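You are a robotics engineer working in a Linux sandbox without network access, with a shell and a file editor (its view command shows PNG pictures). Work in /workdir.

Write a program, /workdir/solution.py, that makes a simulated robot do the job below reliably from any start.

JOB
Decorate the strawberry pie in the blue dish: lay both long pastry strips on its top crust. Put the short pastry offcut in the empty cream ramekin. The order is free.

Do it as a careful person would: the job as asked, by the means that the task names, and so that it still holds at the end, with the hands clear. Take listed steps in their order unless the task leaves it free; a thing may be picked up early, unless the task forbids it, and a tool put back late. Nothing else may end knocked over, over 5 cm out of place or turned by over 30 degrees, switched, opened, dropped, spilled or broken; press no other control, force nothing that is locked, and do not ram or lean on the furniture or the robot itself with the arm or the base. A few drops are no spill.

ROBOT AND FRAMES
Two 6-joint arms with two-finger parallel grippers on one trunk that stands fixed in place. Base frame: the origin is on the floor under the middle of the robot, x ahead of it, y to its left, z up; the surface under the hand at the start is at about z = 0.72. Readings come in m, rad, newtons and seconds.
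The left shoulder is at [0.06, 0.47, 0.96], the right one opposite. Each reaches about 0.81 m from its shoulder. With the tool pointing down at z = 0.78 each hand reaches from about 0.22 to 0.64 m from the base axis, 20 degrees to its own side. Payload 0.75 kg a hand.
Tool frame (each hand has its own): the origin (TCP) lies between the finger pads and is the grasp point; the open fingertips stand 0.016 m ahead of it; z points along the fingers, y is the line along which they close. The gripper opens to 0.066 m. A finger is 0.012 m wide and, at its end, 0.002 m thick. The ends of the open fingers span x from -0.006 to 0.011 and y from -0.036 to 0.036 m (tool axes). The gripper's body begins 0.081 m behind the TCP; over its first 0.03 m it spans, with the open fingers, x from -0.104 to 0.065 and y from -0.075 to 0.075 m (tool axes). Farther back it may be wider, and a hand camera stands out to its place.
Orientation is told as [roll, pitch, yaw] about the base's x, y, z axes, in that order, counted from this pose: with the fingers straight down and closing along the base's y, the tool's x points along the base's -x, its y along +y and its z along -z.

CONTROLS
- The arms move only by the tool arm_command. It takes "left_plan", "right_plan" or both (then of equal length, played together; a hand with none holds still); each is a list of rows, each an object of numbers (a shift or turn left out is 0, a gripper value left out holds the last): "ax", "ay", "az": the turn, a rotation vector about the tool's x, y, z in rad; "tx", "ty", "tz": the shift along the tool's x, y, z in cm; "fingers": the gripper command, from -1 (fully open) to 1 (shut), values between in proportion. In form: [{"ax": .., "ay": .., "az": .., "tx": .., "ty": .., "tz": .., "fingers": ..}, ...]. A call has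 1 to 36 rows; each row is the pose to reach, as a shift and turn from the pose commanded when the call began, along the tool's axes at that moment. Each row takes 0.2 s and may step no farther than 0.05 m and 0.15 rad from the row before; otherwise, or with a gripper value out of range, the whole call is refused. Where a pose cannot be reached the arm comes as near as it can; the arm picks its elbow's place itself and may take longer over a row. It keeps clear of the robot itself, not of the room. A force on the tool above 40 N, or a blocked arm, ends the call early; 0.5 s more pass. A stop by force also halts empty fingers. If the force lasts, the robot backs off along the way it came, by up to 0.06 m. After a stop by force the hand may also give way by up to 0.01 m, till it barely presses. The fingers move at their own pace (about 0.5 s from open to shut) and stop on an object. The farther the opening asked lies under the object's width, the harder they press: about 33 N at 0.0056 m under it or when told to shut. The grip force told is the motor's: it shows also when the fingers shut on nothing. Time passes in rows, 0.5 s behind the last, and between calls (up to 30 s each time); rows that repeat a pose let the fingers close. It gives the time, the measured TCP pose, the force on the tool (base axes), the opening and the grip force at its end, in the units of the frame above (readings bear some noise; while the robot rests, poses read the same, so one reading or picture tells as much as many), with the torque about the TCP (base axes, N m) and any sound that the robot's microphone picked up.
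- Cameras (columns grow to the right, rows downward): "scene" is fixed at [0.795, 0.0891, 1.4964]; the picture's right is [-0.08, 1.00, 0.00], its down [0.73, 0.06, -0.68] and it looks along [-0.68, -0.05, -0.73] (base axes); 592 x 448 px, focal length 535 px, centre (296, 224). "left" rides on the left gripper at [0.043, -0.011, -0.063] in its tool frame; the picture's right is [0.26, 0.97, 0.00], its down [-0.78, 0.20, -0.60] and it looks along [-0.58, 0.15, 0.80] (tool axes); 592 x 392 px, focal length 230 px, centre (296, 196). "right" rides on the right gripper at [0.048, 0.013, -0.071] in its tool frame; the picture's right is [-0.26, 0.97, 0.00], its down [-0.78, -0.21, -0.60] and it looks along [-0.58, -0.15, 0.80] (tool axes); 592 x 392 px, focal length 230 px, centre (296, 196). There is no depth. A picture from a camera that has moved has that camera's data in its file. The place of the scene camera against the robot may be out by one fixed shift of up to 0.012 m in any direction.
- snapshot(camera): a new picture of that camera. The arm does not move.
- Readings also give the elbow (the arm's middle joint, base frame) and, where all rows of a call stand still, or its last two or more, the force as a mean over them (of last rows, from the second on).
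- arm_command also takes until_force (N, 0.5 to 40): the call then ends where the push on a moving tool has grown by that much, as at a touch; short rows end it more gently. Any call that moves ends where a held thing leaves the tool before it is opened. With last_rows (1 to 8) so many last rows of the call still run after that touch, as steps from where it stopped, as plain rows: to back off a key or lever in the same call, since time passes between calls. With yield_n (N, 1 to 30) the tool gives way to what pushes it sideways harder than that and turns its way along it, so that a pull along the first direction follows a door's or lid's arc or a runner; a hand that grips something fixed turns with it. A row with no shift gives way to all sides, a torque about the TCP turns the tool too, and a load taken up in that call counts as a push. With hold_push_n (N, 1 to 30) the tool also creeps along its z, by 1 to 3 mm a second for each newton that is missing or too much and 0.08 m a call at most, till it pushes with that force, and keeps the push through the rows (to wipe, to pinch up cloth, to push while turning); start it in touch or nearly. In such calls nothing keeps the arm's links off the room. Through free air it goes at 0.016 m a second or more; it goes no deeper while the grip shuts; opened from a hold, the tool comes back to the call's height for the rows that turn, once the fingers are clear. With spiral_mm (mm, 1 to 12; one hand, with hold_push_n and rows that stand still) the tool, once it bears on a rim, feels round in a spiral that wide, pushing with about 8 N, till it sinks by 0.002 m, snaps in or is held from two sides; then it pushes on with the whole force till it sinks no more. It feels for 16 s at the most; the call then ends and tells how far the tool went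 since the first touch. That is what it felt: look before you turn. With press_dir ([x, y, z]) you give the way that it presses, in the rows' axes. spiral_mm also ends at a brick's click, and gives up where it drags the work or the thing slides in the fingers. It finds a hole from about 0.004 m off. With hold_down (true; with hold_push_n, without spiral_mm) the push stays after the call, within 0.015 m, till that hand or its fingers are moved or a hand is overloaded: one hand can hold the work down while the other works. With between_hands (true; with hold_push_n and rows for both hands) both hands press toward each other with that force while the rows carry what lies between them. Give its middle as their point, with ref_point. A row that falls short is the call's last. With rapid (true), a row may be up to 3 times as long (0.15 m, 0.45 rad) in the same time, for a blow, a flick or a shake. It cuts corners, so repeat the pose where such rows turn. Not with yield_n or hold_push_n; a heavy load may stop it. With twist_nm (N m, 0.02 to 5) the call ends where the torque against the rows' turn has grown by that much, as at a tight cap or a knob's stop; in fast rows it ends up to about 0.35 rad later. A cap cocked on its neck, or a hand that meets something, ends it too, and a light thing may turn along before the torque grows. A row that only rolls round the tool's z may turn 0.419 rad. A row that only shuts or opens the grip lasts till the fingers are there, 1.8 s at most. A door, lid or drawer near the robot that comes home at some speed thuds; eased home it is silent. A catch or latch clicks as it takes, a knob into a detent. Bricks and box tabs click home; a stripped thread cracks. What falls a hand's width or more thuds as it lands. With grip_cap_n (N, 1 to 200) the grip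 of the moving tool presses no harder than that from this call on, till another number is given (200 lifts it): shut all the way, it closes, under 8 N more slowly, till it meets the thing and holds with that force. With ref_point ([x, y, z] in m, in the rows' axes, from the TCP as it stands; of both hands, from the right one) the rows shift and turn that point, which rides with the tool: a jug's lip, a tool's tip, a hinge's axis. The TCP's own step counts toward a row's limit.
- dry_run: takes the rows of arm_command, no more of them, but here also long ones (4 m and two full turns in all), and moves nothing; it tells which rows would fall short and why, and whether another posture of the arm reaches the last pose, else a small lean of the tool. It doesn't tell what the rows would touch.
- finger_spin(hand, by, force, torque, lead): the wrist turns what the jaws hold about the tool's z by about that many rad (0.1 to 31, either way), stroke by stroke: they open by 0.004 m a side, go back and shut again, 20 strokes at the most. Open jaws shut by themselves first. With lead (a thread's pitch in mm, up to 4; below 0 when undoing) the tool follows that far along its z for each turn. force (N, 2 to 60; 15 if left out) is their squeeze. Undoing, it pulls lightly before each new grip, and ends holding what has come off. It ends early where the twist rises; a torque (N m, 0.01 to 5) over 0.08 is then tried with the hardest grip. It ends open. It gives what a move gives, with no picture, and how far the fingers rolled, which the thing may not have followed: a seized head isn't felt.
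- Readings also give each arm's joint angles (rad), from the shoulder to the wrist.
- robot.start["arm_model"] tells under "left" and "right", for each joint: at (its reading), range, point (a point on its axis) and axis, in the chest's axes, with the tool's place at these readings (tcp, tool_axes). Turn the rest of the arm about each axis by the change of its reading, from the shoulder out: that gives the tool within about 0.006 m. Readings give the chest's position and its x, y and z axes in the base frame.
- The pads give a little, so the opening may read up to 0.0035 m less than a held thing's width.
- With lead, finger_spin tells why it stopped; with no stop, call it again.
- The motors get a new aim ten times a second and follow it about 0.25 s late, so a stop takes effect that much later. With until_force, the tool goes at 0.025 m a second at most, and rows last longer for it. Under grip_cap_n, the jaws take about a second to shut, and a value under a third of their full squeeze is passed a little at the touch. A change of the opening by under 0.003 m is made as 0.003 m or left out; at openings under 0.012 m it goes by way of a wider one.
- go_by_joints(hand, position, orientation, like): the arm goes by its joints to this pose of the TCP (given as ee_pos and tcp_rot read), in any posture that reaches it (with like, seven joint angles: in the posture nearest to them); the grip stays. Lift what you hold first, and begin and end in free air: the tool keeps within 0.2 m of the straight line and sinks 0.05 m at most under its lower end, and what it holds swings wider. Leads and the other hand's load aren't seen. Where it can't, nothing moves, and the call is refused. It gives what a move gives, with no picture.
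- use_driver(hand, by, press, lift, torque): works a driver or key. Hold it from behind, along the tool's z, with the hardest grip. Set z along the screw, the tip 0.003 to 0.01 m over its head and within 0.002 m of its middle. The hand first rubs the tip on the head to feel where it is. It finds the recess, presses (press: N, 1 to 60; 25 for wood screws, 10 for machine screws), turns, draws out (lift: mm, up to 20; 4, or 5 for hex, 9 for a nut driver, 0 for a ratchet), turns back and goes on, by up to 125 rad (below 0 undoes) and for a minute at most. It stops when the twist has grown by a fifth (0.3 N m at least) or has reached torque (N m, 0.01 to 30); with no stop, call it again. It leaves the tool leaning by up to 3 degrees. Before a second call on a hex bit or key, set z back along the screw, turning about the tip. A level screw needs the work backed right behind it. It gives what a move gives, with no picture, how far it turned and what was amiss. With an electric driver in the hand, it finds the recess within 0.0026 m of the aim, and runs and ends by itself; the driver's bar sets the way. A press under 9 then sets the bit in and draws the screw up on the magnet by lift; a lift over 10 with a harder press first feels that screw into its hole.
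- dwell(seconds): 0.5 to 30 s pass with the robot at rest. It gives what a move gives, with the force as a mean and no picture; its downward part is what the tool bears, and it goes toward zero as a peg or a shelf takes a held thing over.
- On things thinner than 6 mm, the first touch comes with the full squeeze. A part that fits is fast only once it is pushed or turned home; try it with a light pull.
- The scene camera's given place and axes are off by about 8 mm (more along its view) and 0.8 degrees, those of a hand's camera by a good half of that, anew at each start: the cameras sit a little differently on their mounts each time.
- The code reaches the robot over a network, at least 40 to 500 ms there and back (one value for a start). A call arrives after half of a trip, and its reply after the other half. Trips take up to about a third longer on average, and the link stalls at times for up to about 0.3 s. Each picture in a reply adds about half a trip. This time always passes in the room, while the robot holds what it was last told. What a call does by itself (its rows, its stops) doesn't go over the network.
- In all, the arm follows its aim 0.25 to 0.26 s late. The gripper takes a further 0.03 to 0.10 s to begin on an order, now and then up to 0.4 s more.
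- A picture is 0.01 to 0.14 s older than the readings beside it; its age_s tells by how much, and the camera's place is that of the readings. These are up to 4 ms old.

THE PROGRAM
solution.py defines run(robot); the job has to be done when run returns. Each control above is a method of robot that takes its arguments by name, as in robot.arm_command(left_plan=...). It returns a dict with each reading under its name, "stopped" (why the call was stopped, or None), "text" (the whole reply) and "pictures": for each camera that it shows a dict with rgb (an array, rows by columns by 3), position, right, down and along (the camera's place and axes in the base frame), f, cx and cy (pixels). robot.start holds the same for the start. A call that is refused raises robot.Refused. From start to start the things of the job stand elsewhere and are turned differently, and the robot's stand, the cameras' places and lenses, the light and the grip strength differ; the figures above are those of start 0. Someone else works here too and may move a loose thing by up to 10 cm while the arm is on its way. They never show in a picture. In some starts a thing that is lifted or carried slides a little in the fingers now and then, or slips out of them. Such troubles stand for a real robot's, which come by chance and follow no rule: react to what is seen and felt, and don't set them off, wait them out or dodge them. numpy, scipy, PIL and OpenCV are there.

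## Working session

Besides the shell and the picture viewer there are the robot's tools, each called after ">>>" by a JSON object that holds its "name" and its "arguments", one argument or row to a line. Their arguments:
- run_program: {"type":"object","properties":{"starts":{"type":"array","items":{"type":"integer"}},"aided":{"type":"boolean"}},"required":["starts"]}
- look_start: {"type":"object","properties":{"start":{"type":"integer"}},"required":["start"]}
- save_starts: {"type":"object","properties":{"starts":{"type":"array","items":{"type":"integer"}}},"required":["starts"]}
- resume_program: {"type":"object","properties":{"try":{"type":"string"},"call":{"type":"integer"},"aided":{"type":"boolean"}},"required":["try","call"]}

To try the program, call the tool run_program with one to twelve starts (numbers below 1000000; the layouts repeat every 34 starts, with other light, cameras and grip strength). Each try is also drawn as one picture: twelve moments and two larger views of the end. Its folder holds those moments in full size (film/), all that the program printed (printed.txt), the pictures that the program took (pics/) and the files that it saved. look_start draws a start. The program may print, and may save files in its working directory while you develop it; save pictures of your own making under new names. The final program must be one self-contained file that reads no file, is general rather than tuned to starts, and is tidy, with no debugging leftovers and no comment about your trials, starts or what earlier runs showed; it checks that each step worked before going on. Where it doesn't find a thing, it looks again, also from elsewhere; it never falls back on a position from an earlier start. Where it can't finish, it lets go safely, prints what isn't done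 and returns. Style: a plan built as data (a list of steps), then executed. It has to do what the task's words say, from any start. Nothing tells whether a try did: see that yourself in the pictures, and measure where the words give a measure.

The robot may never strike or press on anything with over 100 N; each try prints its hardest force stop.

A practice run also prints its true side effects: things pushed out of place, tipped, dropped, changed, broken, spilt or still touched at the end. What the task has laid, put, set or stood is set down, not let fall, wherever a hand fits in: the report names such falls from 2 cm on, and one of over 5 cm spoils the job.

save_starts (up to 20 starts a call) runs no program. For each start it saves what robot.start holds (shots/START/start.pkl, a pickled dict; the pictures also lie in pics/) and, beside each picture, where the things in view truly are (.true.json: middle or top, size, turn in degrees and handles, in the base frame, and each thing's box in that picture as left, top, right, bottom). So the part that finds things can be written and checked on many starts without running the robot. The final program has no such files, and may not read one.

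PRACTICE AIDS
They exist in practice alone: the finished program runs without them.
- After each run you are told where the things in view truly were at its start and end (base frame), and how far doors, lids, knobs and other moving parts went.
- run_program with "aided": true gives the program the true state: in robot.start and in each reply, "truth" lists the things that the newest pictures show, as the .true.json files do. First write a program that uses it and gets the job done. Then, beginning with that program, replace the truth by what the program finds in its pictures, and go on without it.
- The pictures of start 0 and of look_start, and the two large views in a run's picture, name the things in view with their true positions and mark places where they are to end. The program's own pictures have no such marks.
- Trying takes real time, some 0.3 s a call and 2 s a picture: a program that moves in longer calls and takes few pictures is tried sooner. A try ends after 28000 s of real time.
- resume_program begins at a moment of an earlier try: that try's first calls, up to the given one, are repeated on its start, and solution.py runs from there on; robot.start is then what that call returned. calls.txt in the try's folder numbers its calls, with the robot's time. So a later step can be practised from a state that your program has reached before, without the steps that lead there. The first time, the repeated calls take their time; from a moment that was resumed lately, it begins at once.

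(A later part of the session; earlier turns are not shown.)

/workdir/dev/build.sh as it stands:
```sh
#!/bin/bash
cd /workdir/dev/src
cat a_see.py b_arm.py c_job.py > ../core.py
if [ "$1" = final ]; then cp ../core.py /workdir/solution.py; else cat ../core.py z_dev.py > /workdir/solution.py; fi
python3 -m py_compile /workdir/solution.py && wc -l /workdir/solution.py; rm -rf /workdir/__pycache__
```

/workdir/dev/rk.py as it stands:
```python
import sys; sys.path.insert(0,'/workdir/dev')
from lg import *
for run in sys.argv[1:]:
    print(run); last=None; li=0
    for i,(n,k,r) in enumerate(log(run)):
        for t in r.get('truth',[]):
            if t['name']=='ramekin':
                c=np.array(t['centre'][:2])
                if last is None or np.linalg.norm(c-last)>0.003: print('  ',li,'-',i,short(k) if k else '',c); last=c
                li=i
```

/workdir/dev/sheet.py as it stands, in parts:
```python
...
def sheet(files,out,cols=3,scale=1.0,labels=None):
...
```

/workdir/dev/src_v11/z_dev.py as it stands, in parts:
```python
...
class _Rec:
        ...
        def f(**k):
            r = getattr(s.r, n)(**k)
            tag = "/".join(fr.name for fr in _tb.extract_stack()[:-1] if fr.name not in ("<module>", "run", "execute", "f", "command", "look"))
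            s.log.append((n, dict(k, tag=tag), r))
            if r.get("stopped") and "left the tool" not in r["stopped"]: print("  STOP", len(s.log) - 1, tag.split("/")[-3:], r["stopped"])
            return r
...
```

```bash
cd /workdir; python3 dev/wipes.py '095*'; python3 dev/rk.py 095_start251; dev/build.sh final; awk 'length>120' solution.py
```

```text
095_start251 48 lean 0.51 z743 tip-c [ 9. -6.] stroke [12. 12.] wipe moved [0. 1.] all [-3.  3.] top 0.799
095_start251 89 lean 0.51 z741 tip-c [12. -6.] stroke [14. 10.] wipe moved [6. 0.] all [-0.  1.] top 0.735
095_start251
   0 - 0  [ 0.647 -0.142]
   13 - 14 set_opening/play [ 0.646 -0.148]
   17 - 18 move/play [ 0.645 -0.151]
   18 - 19 sway/play [ 0.646 -0.155]
   43 - 44 lower/play [ 0.645 -0.158]
   49 - 50 move/play [ 0.642 -0.157]
   79 - 80 lower/play [ 0.641 -0.16 ]
   88 - 89 wipe/play [ 0.646 -0.159]
   91 - 92 move/play [ 0.641 -0.161]
1287 /workdir/solution.py
```

>>> {"name": "run_program", "arguments": {
  "starts": [260,261,262,263,264,265,266,267,268,269,270,271]
}}

```text
start 260: the program ran to its end; ended at 179 s after 163 calls; force stops 0; side effects: none; picture: runs/096_start260/film.png
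truly, at the start (base frame, m): pastry offcut middle [0.379, 0.03, 0.722]; ramekin middle [0.345, -0.177, 0.743], turned 41.0 degrees; pastry strip middle [0.349, 0.128, 0.722]; strawberry pie middle [0.372, 0.437, 0.753]; pastry strip middle [0.449, 0.135, 0.722]; pie dish middle [0.372, 0.434, 0.751], turned 0.0 degrees; baking sheet middle [0.39, 0.43, 0.729], turned 0.0 degrees
truly, at the end (base frame, m): pastry offcut middle [0.316, -0.184, 0.738]; ramekin middle [0.345, -0.177, 0.743], turned 41.0 degrees; pastry strip middle [0.348, 0.407, 0.782]; strawberry pie middle [0.372, 0.437, 0.753]; pastry strip middle [0.405, 0.452, 0.779]; pie dish middle [0.372, 0.434, 0.751], turned 0.0 degrees; baking sheet middle [0.39, 0.43, 0.729], turned 0.0 degrees

start 261: the program ran to its end; ended at 497 s after 373 calls; force stops 0; side effects: none; picture: runs/096_start261/film.png
truly, at the start (base frame, m): pastry offcut middle [0.379, -0.07, 0.722]; ramekin middle [0.325, -0.147, 0.743], turned 121.0 degrees; pastry strip middle [0.349, 0.028, 0.722]; strawberry pie middle [0.372, 0.337, 0.753]; pastry strip middle [0.449, 0.035, 0.722]; pie dish middle [0.372, 0.334, 0.751], turned 0.0 degrees; baking sheet middle [0.39, 0.33, 0.729], turned 0.0 degrees
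truly, at the end (base frame, m): pastry offcut middle [0.335, -0.155, 0.73]; ramekin middle [0.315, -0.158, 0.743], turned 119.0 degrees; pastry strip middle [0.349, 0.307, 0.782]; strawberry pie middle [0.374, 0.337, 0.753]; pastry strip middle [0.492, 0.308, 0.779]; pie dish middle [0.374, 0.333, 0.751], turned -1.0 degrees; baking sheet middle [0.39, 0.33, 0.729], turned 0.0 degrees

start 262: the program ran to its end; ended at 289 s after 222 calls; force stops 0; side effects: none; picture: runs/096_start262/film.png
truly, at the start (base frame, m): pastry offcut middle [0.379, -0.07, 0.722]; ramekin middle [0.256, -0.161, 0.743], turned -23.0 degrees; pastry strip middle [0.349, 0.028, 0.722]; strawberry pie middle [0.372, 0.337, 0.753]; pastry strip middle [0.449, 0.035, 0.722]; pie dish middle [0.372, 0.334, 0.751], turned 0.0 degrees; baking sheet middle [0.39, 0.33, 0.729], turned 0.0 degrees
truly, at the end (base frame, m): pastry offcut middle [0.242, -0.146, 0.73]; ramekin middle [0.25, -0.157, 0.743], turned -22.0 degrees; pastry strip middle [0.413, 0.337, 0.781]; strawberry pie middle [0.372, 0.337, 0.753]; pastry strip middle [0.339, 0.322, 0.779]; pie dish middle [0.372, 0.334, 0.751], turned 0.0 degrees; baking sheet middle [0.39, 0.33, 0.729], turned 0.0 degrees
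Setback: the strip did not come up.

start 263: the program ran to its end; ended at 332 s after 248 calls; force stops 0; side effects: none; picture: runs/096_start263/film.png
truly, at the start (base frame, m): pastry offcut middle [0.379, 0.03, 0.722]; ramekin middle [0.341, -0.152, 0.743], turned -81.0 degrees; pastry strip middle [0.349, 0.128, 0.722]; strawberry pie middle [0.372, 0.437, 0.753]; pastry strip middle [0.449, 0.135, 0.722]; pie dish middle [0.372, 0.434, 0.751], turned 0.0 degrees; baking sheet middle [0.39, 0.43, 0.729], turned 0.0 degrees
truly, at the end (base frame, m): pastry offcut middle [0.351, -0.163, 0.731]; ramekin middle [0.341, -0.156, 0.743], turned -80.0 degrees; pastry strip middle [0.349, 0.401, 0.782]; strawberry pie middle [0.372, 0.437, 0.753]; pastry strip middle [0.422, 0.45, 0.779]; pie dish middle [0.372, 0.434, 0.751], turned 0.0 degrees; baking sheet middle [0.39, 0.43, 0.729], turned 0.0 degrees
Setback: the offcut did not come up.
Setback: the offcut does not show at the ramekin.

start 264: the program ran to its end; ended at 217 s after 194 calls; force stops 0; side effects: none; picture: runs/096_start264/film.png
truly, at the start (base frame, m): pastry offcut middle [0.379, 0.03, 0.722]; ramekin middle [0.378, -0.146, 0.743], turned -64.0 degrees; pastry strip middle [0.349, 0.128, 0.722]; strawberry pie middle [0.372, 0.437, 0.753]; pastry strip middle [0.449, 0.135, 0.722]; pie dish middle [0.372, 0.434, 0.751], turned 0.0 degrees; baking sheet middle [0.39, 0.43, 0.729], turned 0.0 degrees
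truly, at the end (base frame, m): pastry offcut middle [0.378, -0.151, 0.732]; ramekin middle [0.378, -0.146, 0.743], turned -64.0 degrees; pastry strip middle [0.349, 0.399, 0.782]; strawberry pie middle [0.372, 0.437, 0.753]; pastry strip middle [0.41, 0.443, 0.778]; pie dish middle [0.372, 0.434, 0.751], turned 0.0 degrees; baking sheet middle [0.39, 0.43, 0.729], turned 0.0 degrees
Setback: the offcut did not come up.

start 265: the program ran to its end; ended at 255 s after 201 calls; force stops 0; side effects: none; picture: runs/096_start265/film.png
truly, at the start (base frame, m): pastry offcut middle [0.379, -0.07, 0.722]; ramekin middle [0.274, -0.216, 0.743], turned -7.0 degrees; pastry strip middle [0.349, 0.028, 0.722]; strawberry pie middle [0.372, 0.337, 0.753]; pastry strip middle [0.449, 0.035, 0.722]; pie dish middle [0.372, 0.334, 0.751], turned 0.0 degrees; baking sheet middle [0.39, 0.33, 0.729], turned 0.0 degrees
truly, at the end (base frame, m): pastry offcut middle [0.256, -0.211, 0.731]; ramekin middle [0.274, -0.216, 0.743], turned -7.0 degrees; pastry strip middle [0.345, 0.314, 0.781]; strawberry pie middle [0.372, 0.337, 0.753]; pastry strip middle [0.412, 0.345, 0.778]; pie dish middle [0.372, 0.334, 0.751], turned 0.0 degrees; baking sheet middle [0.39, 0.33, 0.729], turned 0.0 degrees
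Setback: the offcut did not come up.

start 266: the program ran to its end; ended at 330 s after 205 calls; force stops 0; side effects: none; picture: runs/096_start266/film.png
truly, at the start (base frame, m): pastry offcut middle [0.379, -0.07, 0.722]; ramekin middle [0.294, -0.16, 0.743], turned -142.0 degrees; pastry strip middle [0.349, 0.028, 0.722]; strawberry pie middle [0.372, 0.337, 0.753]; pastry strip middle [0.449, 0.035, 0.722]; pie dish middle [0.372, 0.334, 0.751], turned 0.0 degrees; baking sheet middle [0.39, 0.33, 0.729], turned 0.0 degrees
truly, at the end (base frame, m): pastry offcut middle [0.298, -0.157, 0.73]; ramekin middle [0.294, -0.16, 0.743], turned -142.0 degrees; pastry strip middle [0.337, 0.311, 0.782]; strawberry pie middle [0.372, 0.337, 0.753]; pastry strip middle [0.421, 0.196, 0.747]; pie dish middle [0.372, 0.334, 0.751], turned 0.0 degrees; baking sheet middle [0.39, 0.33, 0.729], turned 0.0 degrees; spatula middle [0.803, -0.234, 0.827], turned -164.0 degrees; glass measuring jug middle [0.807, -0.247, 0.779], turned -58.0 degrees; glass measuring jug middle [0.8, -0.05, 0.779], turned -90.0 degrees; mixing spoon middle [0.85, -0.242, 0.821], turned 115.0 degrees
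Setback: the strip does not show at the pie.
Not done: 1 of 2 strip(s) not seen to lie at the pie.

start 267: the program ran to its end; ended at 295 s after 220 calls; force stops 0; side effects: none; picture: runs/096_start267/film.png
truly, at the start (base frame, m): pastry offcut middle [0.379, -0.07, 0.722]; ramekin middle [0.293, -0.187, 0.743], turned -151.0 degrees; pastry strip middle [0.349, 0.028, 0.722]; strawberry pie middle [0.372, 0.337, 0.753]; pastry strip middle [0.449, 0.035, 0.722]; pie dish middle [0.372, 0.334, 0.751], turned 0.0 degrees; baking sheet middle [0.39, 0.33, 0.729], turned 0.0 degrees
truly, at the end (base frame, m): pastry offcut middle [0.308, -0.189, 0.73]; ramekin middle [0.293, -0.187, 0.743], turned -151.0 degrees; pastry strip middle [0.409, 0.346, 0.781]; strawberry pie middle [0.372, 0.337, 0.753]; pastry strip middle [0.361, 0.321, 0.779]; pie dish middle [0.372, 0.334, 0.751], turned 0.0 degrees; baking sheet middle [0.39, 0.33, 0.729], turned 0.0 degrees
Setback: the offcut did not come up.

start 268: the program ran to its end; ended at 351 s after 250 calls; force stops 0; side effects: none; picture: runs/096_start268/film.png
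truly, at the start (base frame, m): pastry offcut middle [0.379, -0.07, 0.722]; ramekin middle [0.242, -0.174, 0.743], turned -41.0 degrees; pastry strip middle [0.349, 0.028, 0.722]; strawberry pie middle [0.372, 0.337, 0.753]; pastry strip middle [0.449, 0.035, 0.722]; pie dish middle [0.372, 0.334, 0.751], turned 0.0 degrees; baking sheet middle [0.39, 0.33, 0.729], turned 0.0 degrees
truly, at the end (base frame, m): pastry offcut middle [0.243, -0.171, 0.73]; ramekin middle [0.242, -0.174, 0.743], turned -41.0 degrees; pastry strip middle [0.411, 0.34, 0.782]; strawberry pie middle [0.372, 0.337, 0.753]; pastry strip middle [0.336, 0.313, 0.78]; pie dish middle [0.372, 0.334, 0.751], turned 0.0 degrees; baking sheet middle [0.39, 0.33, 0.729], turned 0.0 degrees
Setback: the strip did not come up.
Setback: the strip did not come up.

start 269: the program ran to its end; ended at 244 s after 194 calls; force stops 0; side effects: none; picture: runs/096_start269/film.png
truly, at the start (base frame, m): pastry offcut middle [0.379, -0.02, 0.722]; ramekin middle [0.313, -0.121, 0.743], turned -2.0 degrees; pastry strip middle [0.349, 0.078, 0.722]; strawberry pie middle [0.372, 0.387, 0.753]; pastry strip middle [0.449, 0.085, 0.722]; pie dish middle [0.372, 0.384, 0.751], turned 0.0 degrees; baking sheet middle [0.39, 0.38, 0.729], turned 0.0 degrees
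truly, at the end (base frame, m): pastry offcut middle [0.297, -0.142, 0.733]; ramekin middle [0.304, -0.131, 0.743], turned -2.0 degrees; pastry strip middle [0.342, 0.359, 0.782]; strawberry pie middle [0.372, 0.387, 0.753]; pastry strip middle [0.412, 0.391, 0.779]; pie dish middle [0.372, 0.384, 0.751], turned 0.0 degrees; baking sheet middle [0.39, 0.38, 0.729], turned 0.0 degrees

start 270: the program ran to its end; ended at 272 s after 208 calls; force stops 0; side effects: none; picture: runs/096_start270/film.png
truly, at the start (base frame, m): pastry offcut middle [0.379, -0.02, 0.722]; ramekin middle [0.263, -0.229, 0.743], turned -124.0 degrees; pastry strip middle [0.349, 0.078, 0.722]; strawberry pie middle [0.372, 0.387, 0.753]; pastry strip middle [0.449, 0.085, 0.722]; pie dish middle [0.372, 0.384, 0.751], turned 0.0 degrees; baking sheet middle [0.39, 0.38, 0.729], turned 0.0 degrees
truly, at the end (base frame, m): pastry offcut middle [0.258, -0.305, 0.73]; ramekin middle [0.256, -0.301, 0.743], turned -125.0 degrees; pastry strip middle [0.413, 0.393, 0.782]; strawberry pie middle [0.372, 0.387, 0.753]; pastry strip middle [0.343, 0.364, 0.779]; pie dish middle [0.372, 0.384, 0.751], turned 0.0 degrees; baking sheet middle [0.39, 0.38, 0.729], turned 0.0 degrees
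Setback: the strip did not come up.

start 271: the program ran to its end; ended at 228 s after 176 calls; force stops 0; side effects: none; picture: runs/096_start271/film.png
truly, at the start (base frame, m): pastry offcut middle [0.379, -0.07, 0.722]; ramekin middle [0.393, -0.28, 0.743], turned -176.0 degrees; pastry strip middle [0.349, 0.028, 0.722]; strawberry pie middle [0.372, 0.337, 0.753]; pastry strip middle [0.449, 0.035, 0.722]; pie dish middle [0.372, 0.334, 0.751], turned 0.0 degrees; baking sheet middle [0.39, 0.33, 0.729], turned 0.0 degrees
truly, at the end (base frame, m): pastry offcut middle [0.387, -0.276, 0.73]; ramekin middle [0.393, -0.28, 0.743], turned -176.0 degrees; pastry strip middle [0.343, 0.324, 0.78]; strawberry pie middle [0.372, 0.337, 0.753]; pastry strip middle [0.384, 0.338, 0.779]; pie dish middle [0.372, 0.334, 0.751], turned 0.0 degrees; baking sheet middle [0.39, 0.33, 0.729], turned 0.0 degrees
```

View /workdir/runs/096_start266/film.png

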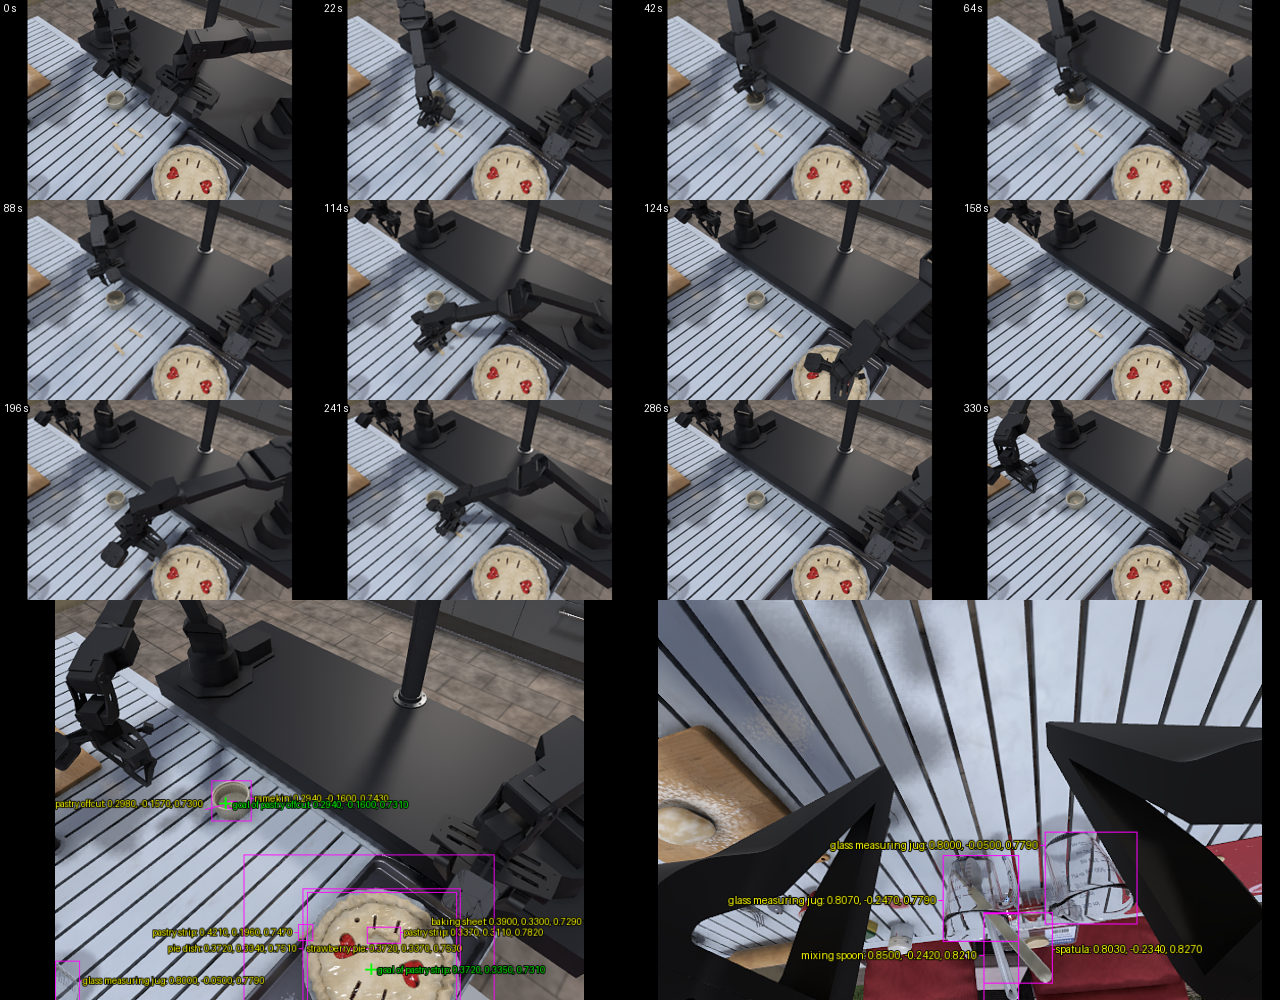

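View /workdir/runs/096_start261/film.png

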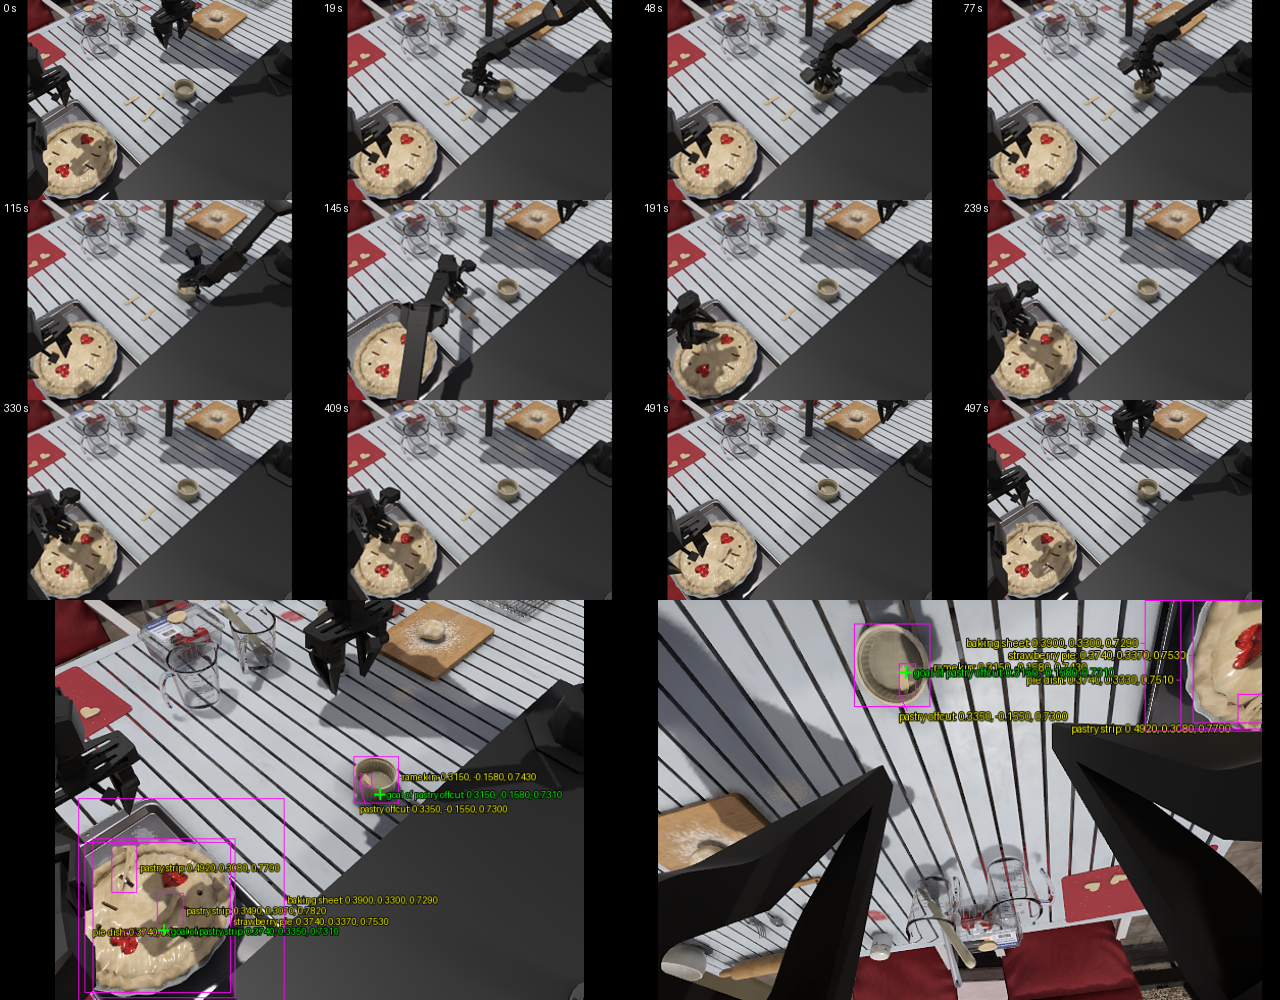

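```bash
cd /workdir; ls runs/096_start261/pics | grep png | tr '\n' ' '; echo; ls runs/096_start266/pics | grep png | tr '\n' ' '; cat dev/pp.py; cat dev/sheet.py
```

```text
000_left.png 000_right.png 000_scene.png 001_scene.png 006_right.png 008_right.png 012_right.png 024_scene.png 032_scene.png 033_right.png 037_right.png 063_right.png 065_right.png 067_right.png 070_right.png 100_right.png 102_right.png 105_right.png 107_right.png 108_right.png 115_left.png 119_left.png 121_left.png 133_scene.png 141_left.png 149_scene.png 150_left.png 167_left.png 169_left.png 197_left.png 199_left.png 229_left.png 231_left.png 258_left.png 260_left.png 291_left.png 293_left.png 323_left.png 325_left.png 357_left.png 359_left.png 363_scene.png 366_left.png 369_left.png 372_left.png 380_scene.png 387_scene.png 388_left.png 403_left.png 406_left.png 410_scene.png 413_scene.png 
000_left.png 000_right.png 000_scene.png 002_scene.png 007_right.png 009_right.png 013_right.png 022_scene.png 030_scene.png 031_right.png 034_right.png 060_right.png 062_right.png 065_right.png 067_right.png 068_right.png 076_left.png 078_left.png 081_left.png 093_scene.png 101_scene.png 102_left.png 117_left.png 120_left.png 124_scene.png 127_scene.png 130_left.png 134_right.png 138_left.png 143_right.png 149_left.png 152_right.png 157_left.png 159_left.png 161_left.png 171_scene.png 178_left.png 186_scene.png 187_left.png 205_left.png 207_left.png 211_scene.png 214_scene.png 217_left.png 220_right.png 224_left.png 228_right.png 232_left.png 236_right.png import sys,glob,json,os; sys.path.insert(0,'/workdir/dev')
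from core import *
from sheet import sheet
def pics(run,cam='*'):
    out=[]
    for f in sorted(glob.glob(f'/workdir/runs/{run}/pics/*_{cam}.png')):
        j=f[:-4]+'.json'
        if not os.path.exists(j): j=glob.glob(f'/workdir/runs/{run}/pics/000_scene.json')[0]
        p=json.load(open(j)); p['rgb']=cv2.imread(f)[...,::-1].copy(); out.append((os.path.basename(f)[:-4],p))
    return out
import sys,cv2,numpy as np
def sheet(files,out,cols=3,scale=1.0,labels=None):
    ims=[cv2.imread(f) if isinstance(f,str) else f for f in files]
    h=max(i.shape[0] for i in ims); w=max(i.shape[1] for i in ims)
    rows=(len(ims)+cols-1)//cols
    S=np.zeros((rows*h,cols*w,3),np.uint8)
    for k,i in enumerate(ims):
        i=i.copy()
        if labels: cv2.putText(i,str(labels[k]),(5,20),0,0.7,(0,255,255),2)
        S[(k//cols)*h:(k//cols)*h+i.shape[0],(k%cols)*w:(k%cols)*w+i.shape[1]]=i
    if scale!=1: S=cv2.resize(S,None,fx=scale,fy=scale,interpolation=cv2.INTER_AREA if scale<1 else cv2.INTER_CUBIC)
    cv2.imwrite(out,S)
```

```bash
cd /workdir; cat > dev/sp.py <<'E'
import sys,glob; sys.path.insert(0,'/workdir/dev')
from sheet import sheet
run=sys.argv[1]; cols=int(sys.argv[2]); sc=float(sys.argv[3])
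F=[glob.glob(f'/workdir/runs/{run}/pics/{int(a):03d}_*.png')[0] for a in sys.argv[4:]]
sheet(F,'/workdir/dev/view/a.png',cols,sc,[f.split('/')[-1][:-4] for f in F])
E
python3 dev/sp.py 096_start261 4 0.75 121 133 141 149 150 167 197 229 258 291 323 357; cat runs/096_start261/pics/150_left.json
```

```text
{"position": [0.3921, 0.398, 0.9024], "right": [0.8199, 0.5715, -0.0354], "down": [0.4643, -0.6274, 0.6252], "along": [0.3351, -0.529, -0.7797], "f": 229.5, "cx": 296.0, "cy": 196.0, "age_s": 0.025}
```

View /workdir/dev/view/a.png

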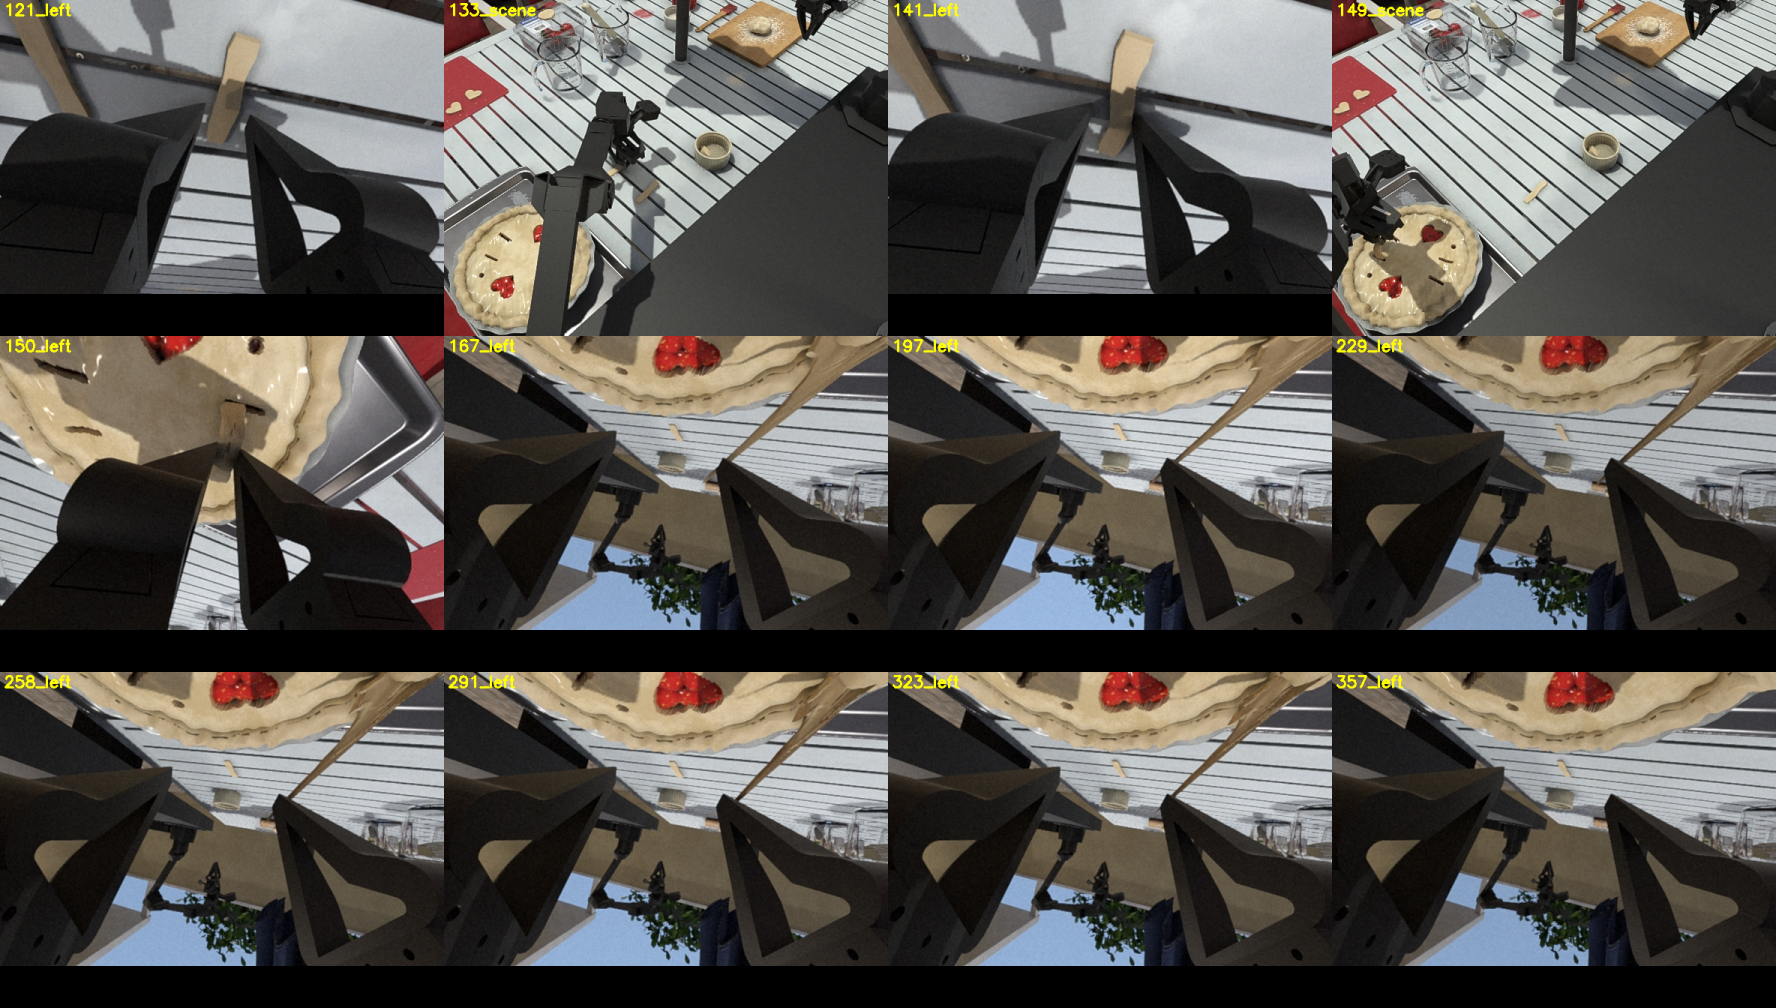

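```bash
cd /workdir; python3 - <<'E'
import sys; sys.path.insert(0,'dev')
from sheet import sheet; import cv2
r='runs/096_start261/pics/'; q='runs/096_start266/pics/'
ims=[cv2.imread(r+'363_scene.png')[220:448,0:260],cv2.imread(r+'413_scene.png')[220:448,0:260],cv2.imread(q+'186_scene.png')[220:448,230:490],cv2.imread(q+'214_scene.png')[220:448,230:490]]
sheet(ims,'dev/view/b.png',2,2.5)
E
python3 dev/sp.py 096_start266 4 0.75 157 159 161 171 178 186 187 205 207 211 217 224
```

```text
(no output)
```

View /workdir/dev/view/b.png

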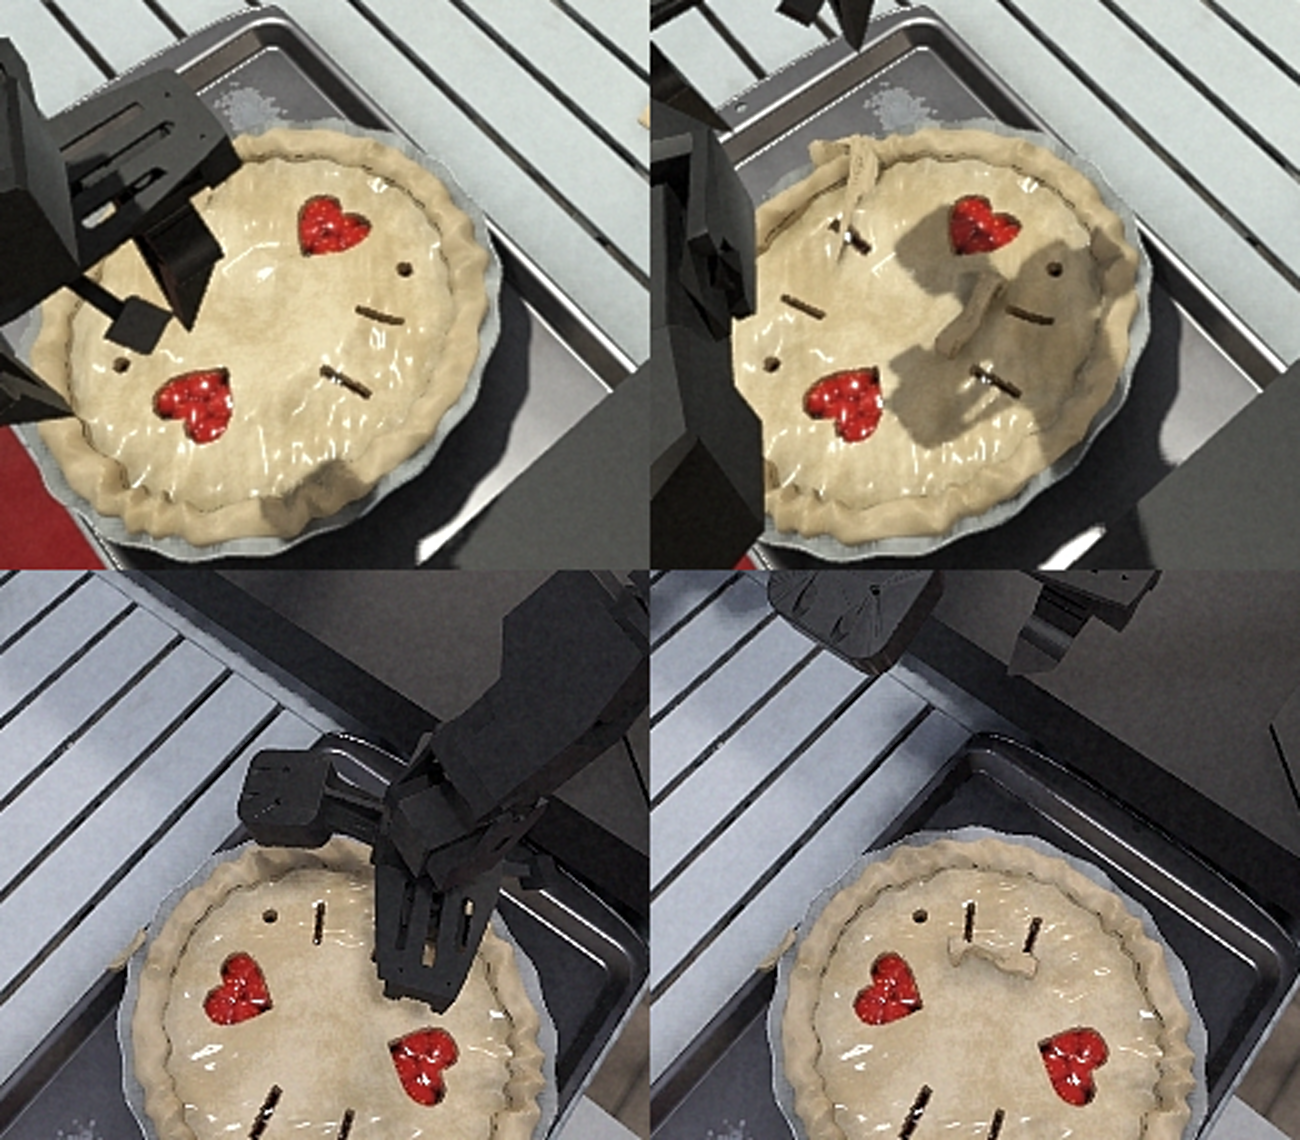

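View /workdir/dev/view/a.png

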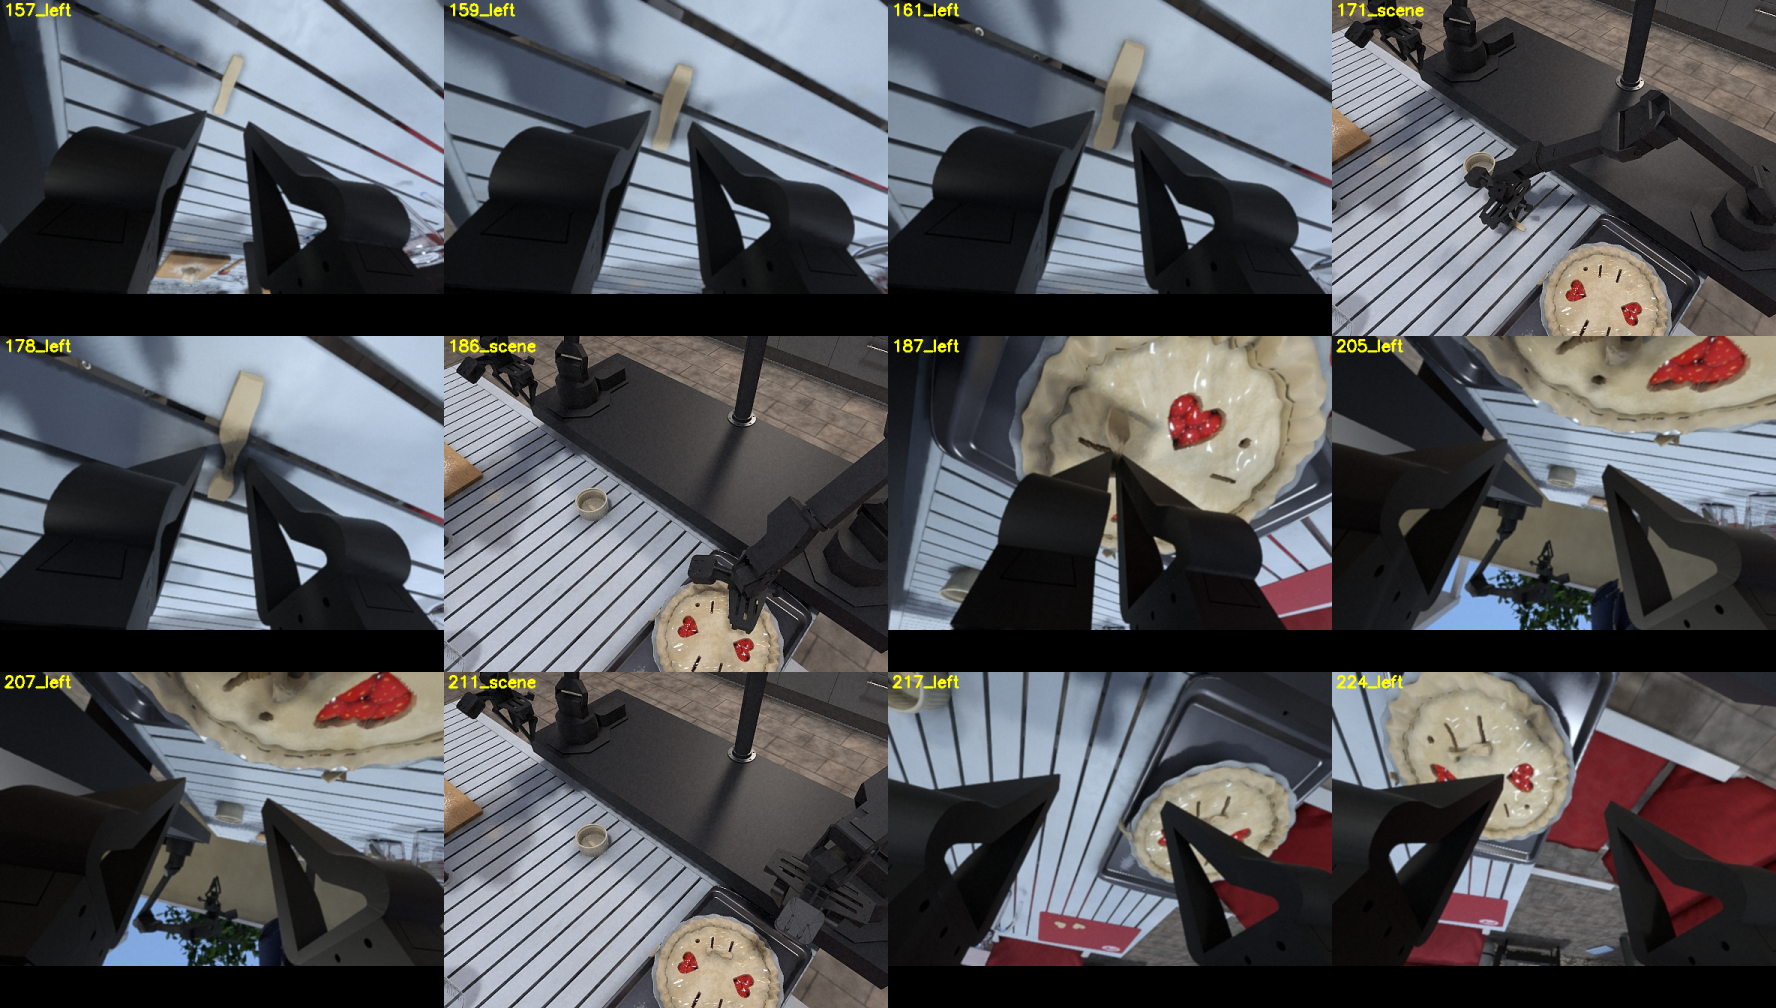

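```bash
cd /workdir; ls runs/096_start261 runs/094_start251; ls runs | sed 's/_.*//' | uniq -c | tail -32 | tr '\n' ';'; echo; for r in 069 087 096; do echo $r; cat runs/${r}_*/printed.txt | grep -i "setback\|not done" | sort | uniq -c; done
```

```text
runs/094_start251:
calls.txt
checks.pkl
film
film.png
log.pkl
pics
printed.txt
solution.py

runs/096_start261:
calls.txt
film
film.png
pics
printed.txt
solution.py
     10 065;      8 066;     10 067;     12 068;     12 069;      8 070;      6 071;      1 072;      1 073;     12 074;      1 075;      1 076;     12 077;      1 078;      1 079;      1 080;      1 081;      1 082;      1 083;      1 084;      1 085;     12 086;     12 087;      1 088;      1 089;     12 090;      1 091;      1 092;      1 093;      6 094;      1 095;     12 096;
069
      2 Not done: 1 of 1 offcut(s) not seen to lie at the ramekin.
      1 Not done: 1 of 2 strip(s) not seen to lie at the pie.
      2 Setback: the offcut does not show at the ramekin.
      3 Setback: the offcut is not where it was.
      2 Setback: the strip did not come up.
      1 Setback: the strip does not show at the pie.
      2 Setback: the strip is not where it was.
087
      3 Not done: 1 of 1 offcut(s) not seen to lie at the ramekin.
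      1 Not done: 1 of 2 strip(s) not seen to lie at the pie.
      2 Setback: the offcut did not come up.
      1 Setback: the ramekin is not where it was.
      1 Setback: the right hand does not reach [ 0.73 -0.1   0.73].
      1 Setback: the right hand does not reach [ 0.73 -0.11  0.73].
      1 Setback: the right hand does not reach [ 0.74 -0.11  0.73].
      1 Setback: the strip does not show at the pie.
      7 Setback: the strip is out of the left hand's reach.
096
      1 Not done: 1 of 2 strip(s) not seen to lie at the pie.
      4 Setback: the offcut did not come up.
      1 Setback: the offcut does not show at the ramekin.
      4 Setback: the strip did not come up.
      1 Setback: the strip does not show at the pie.
```

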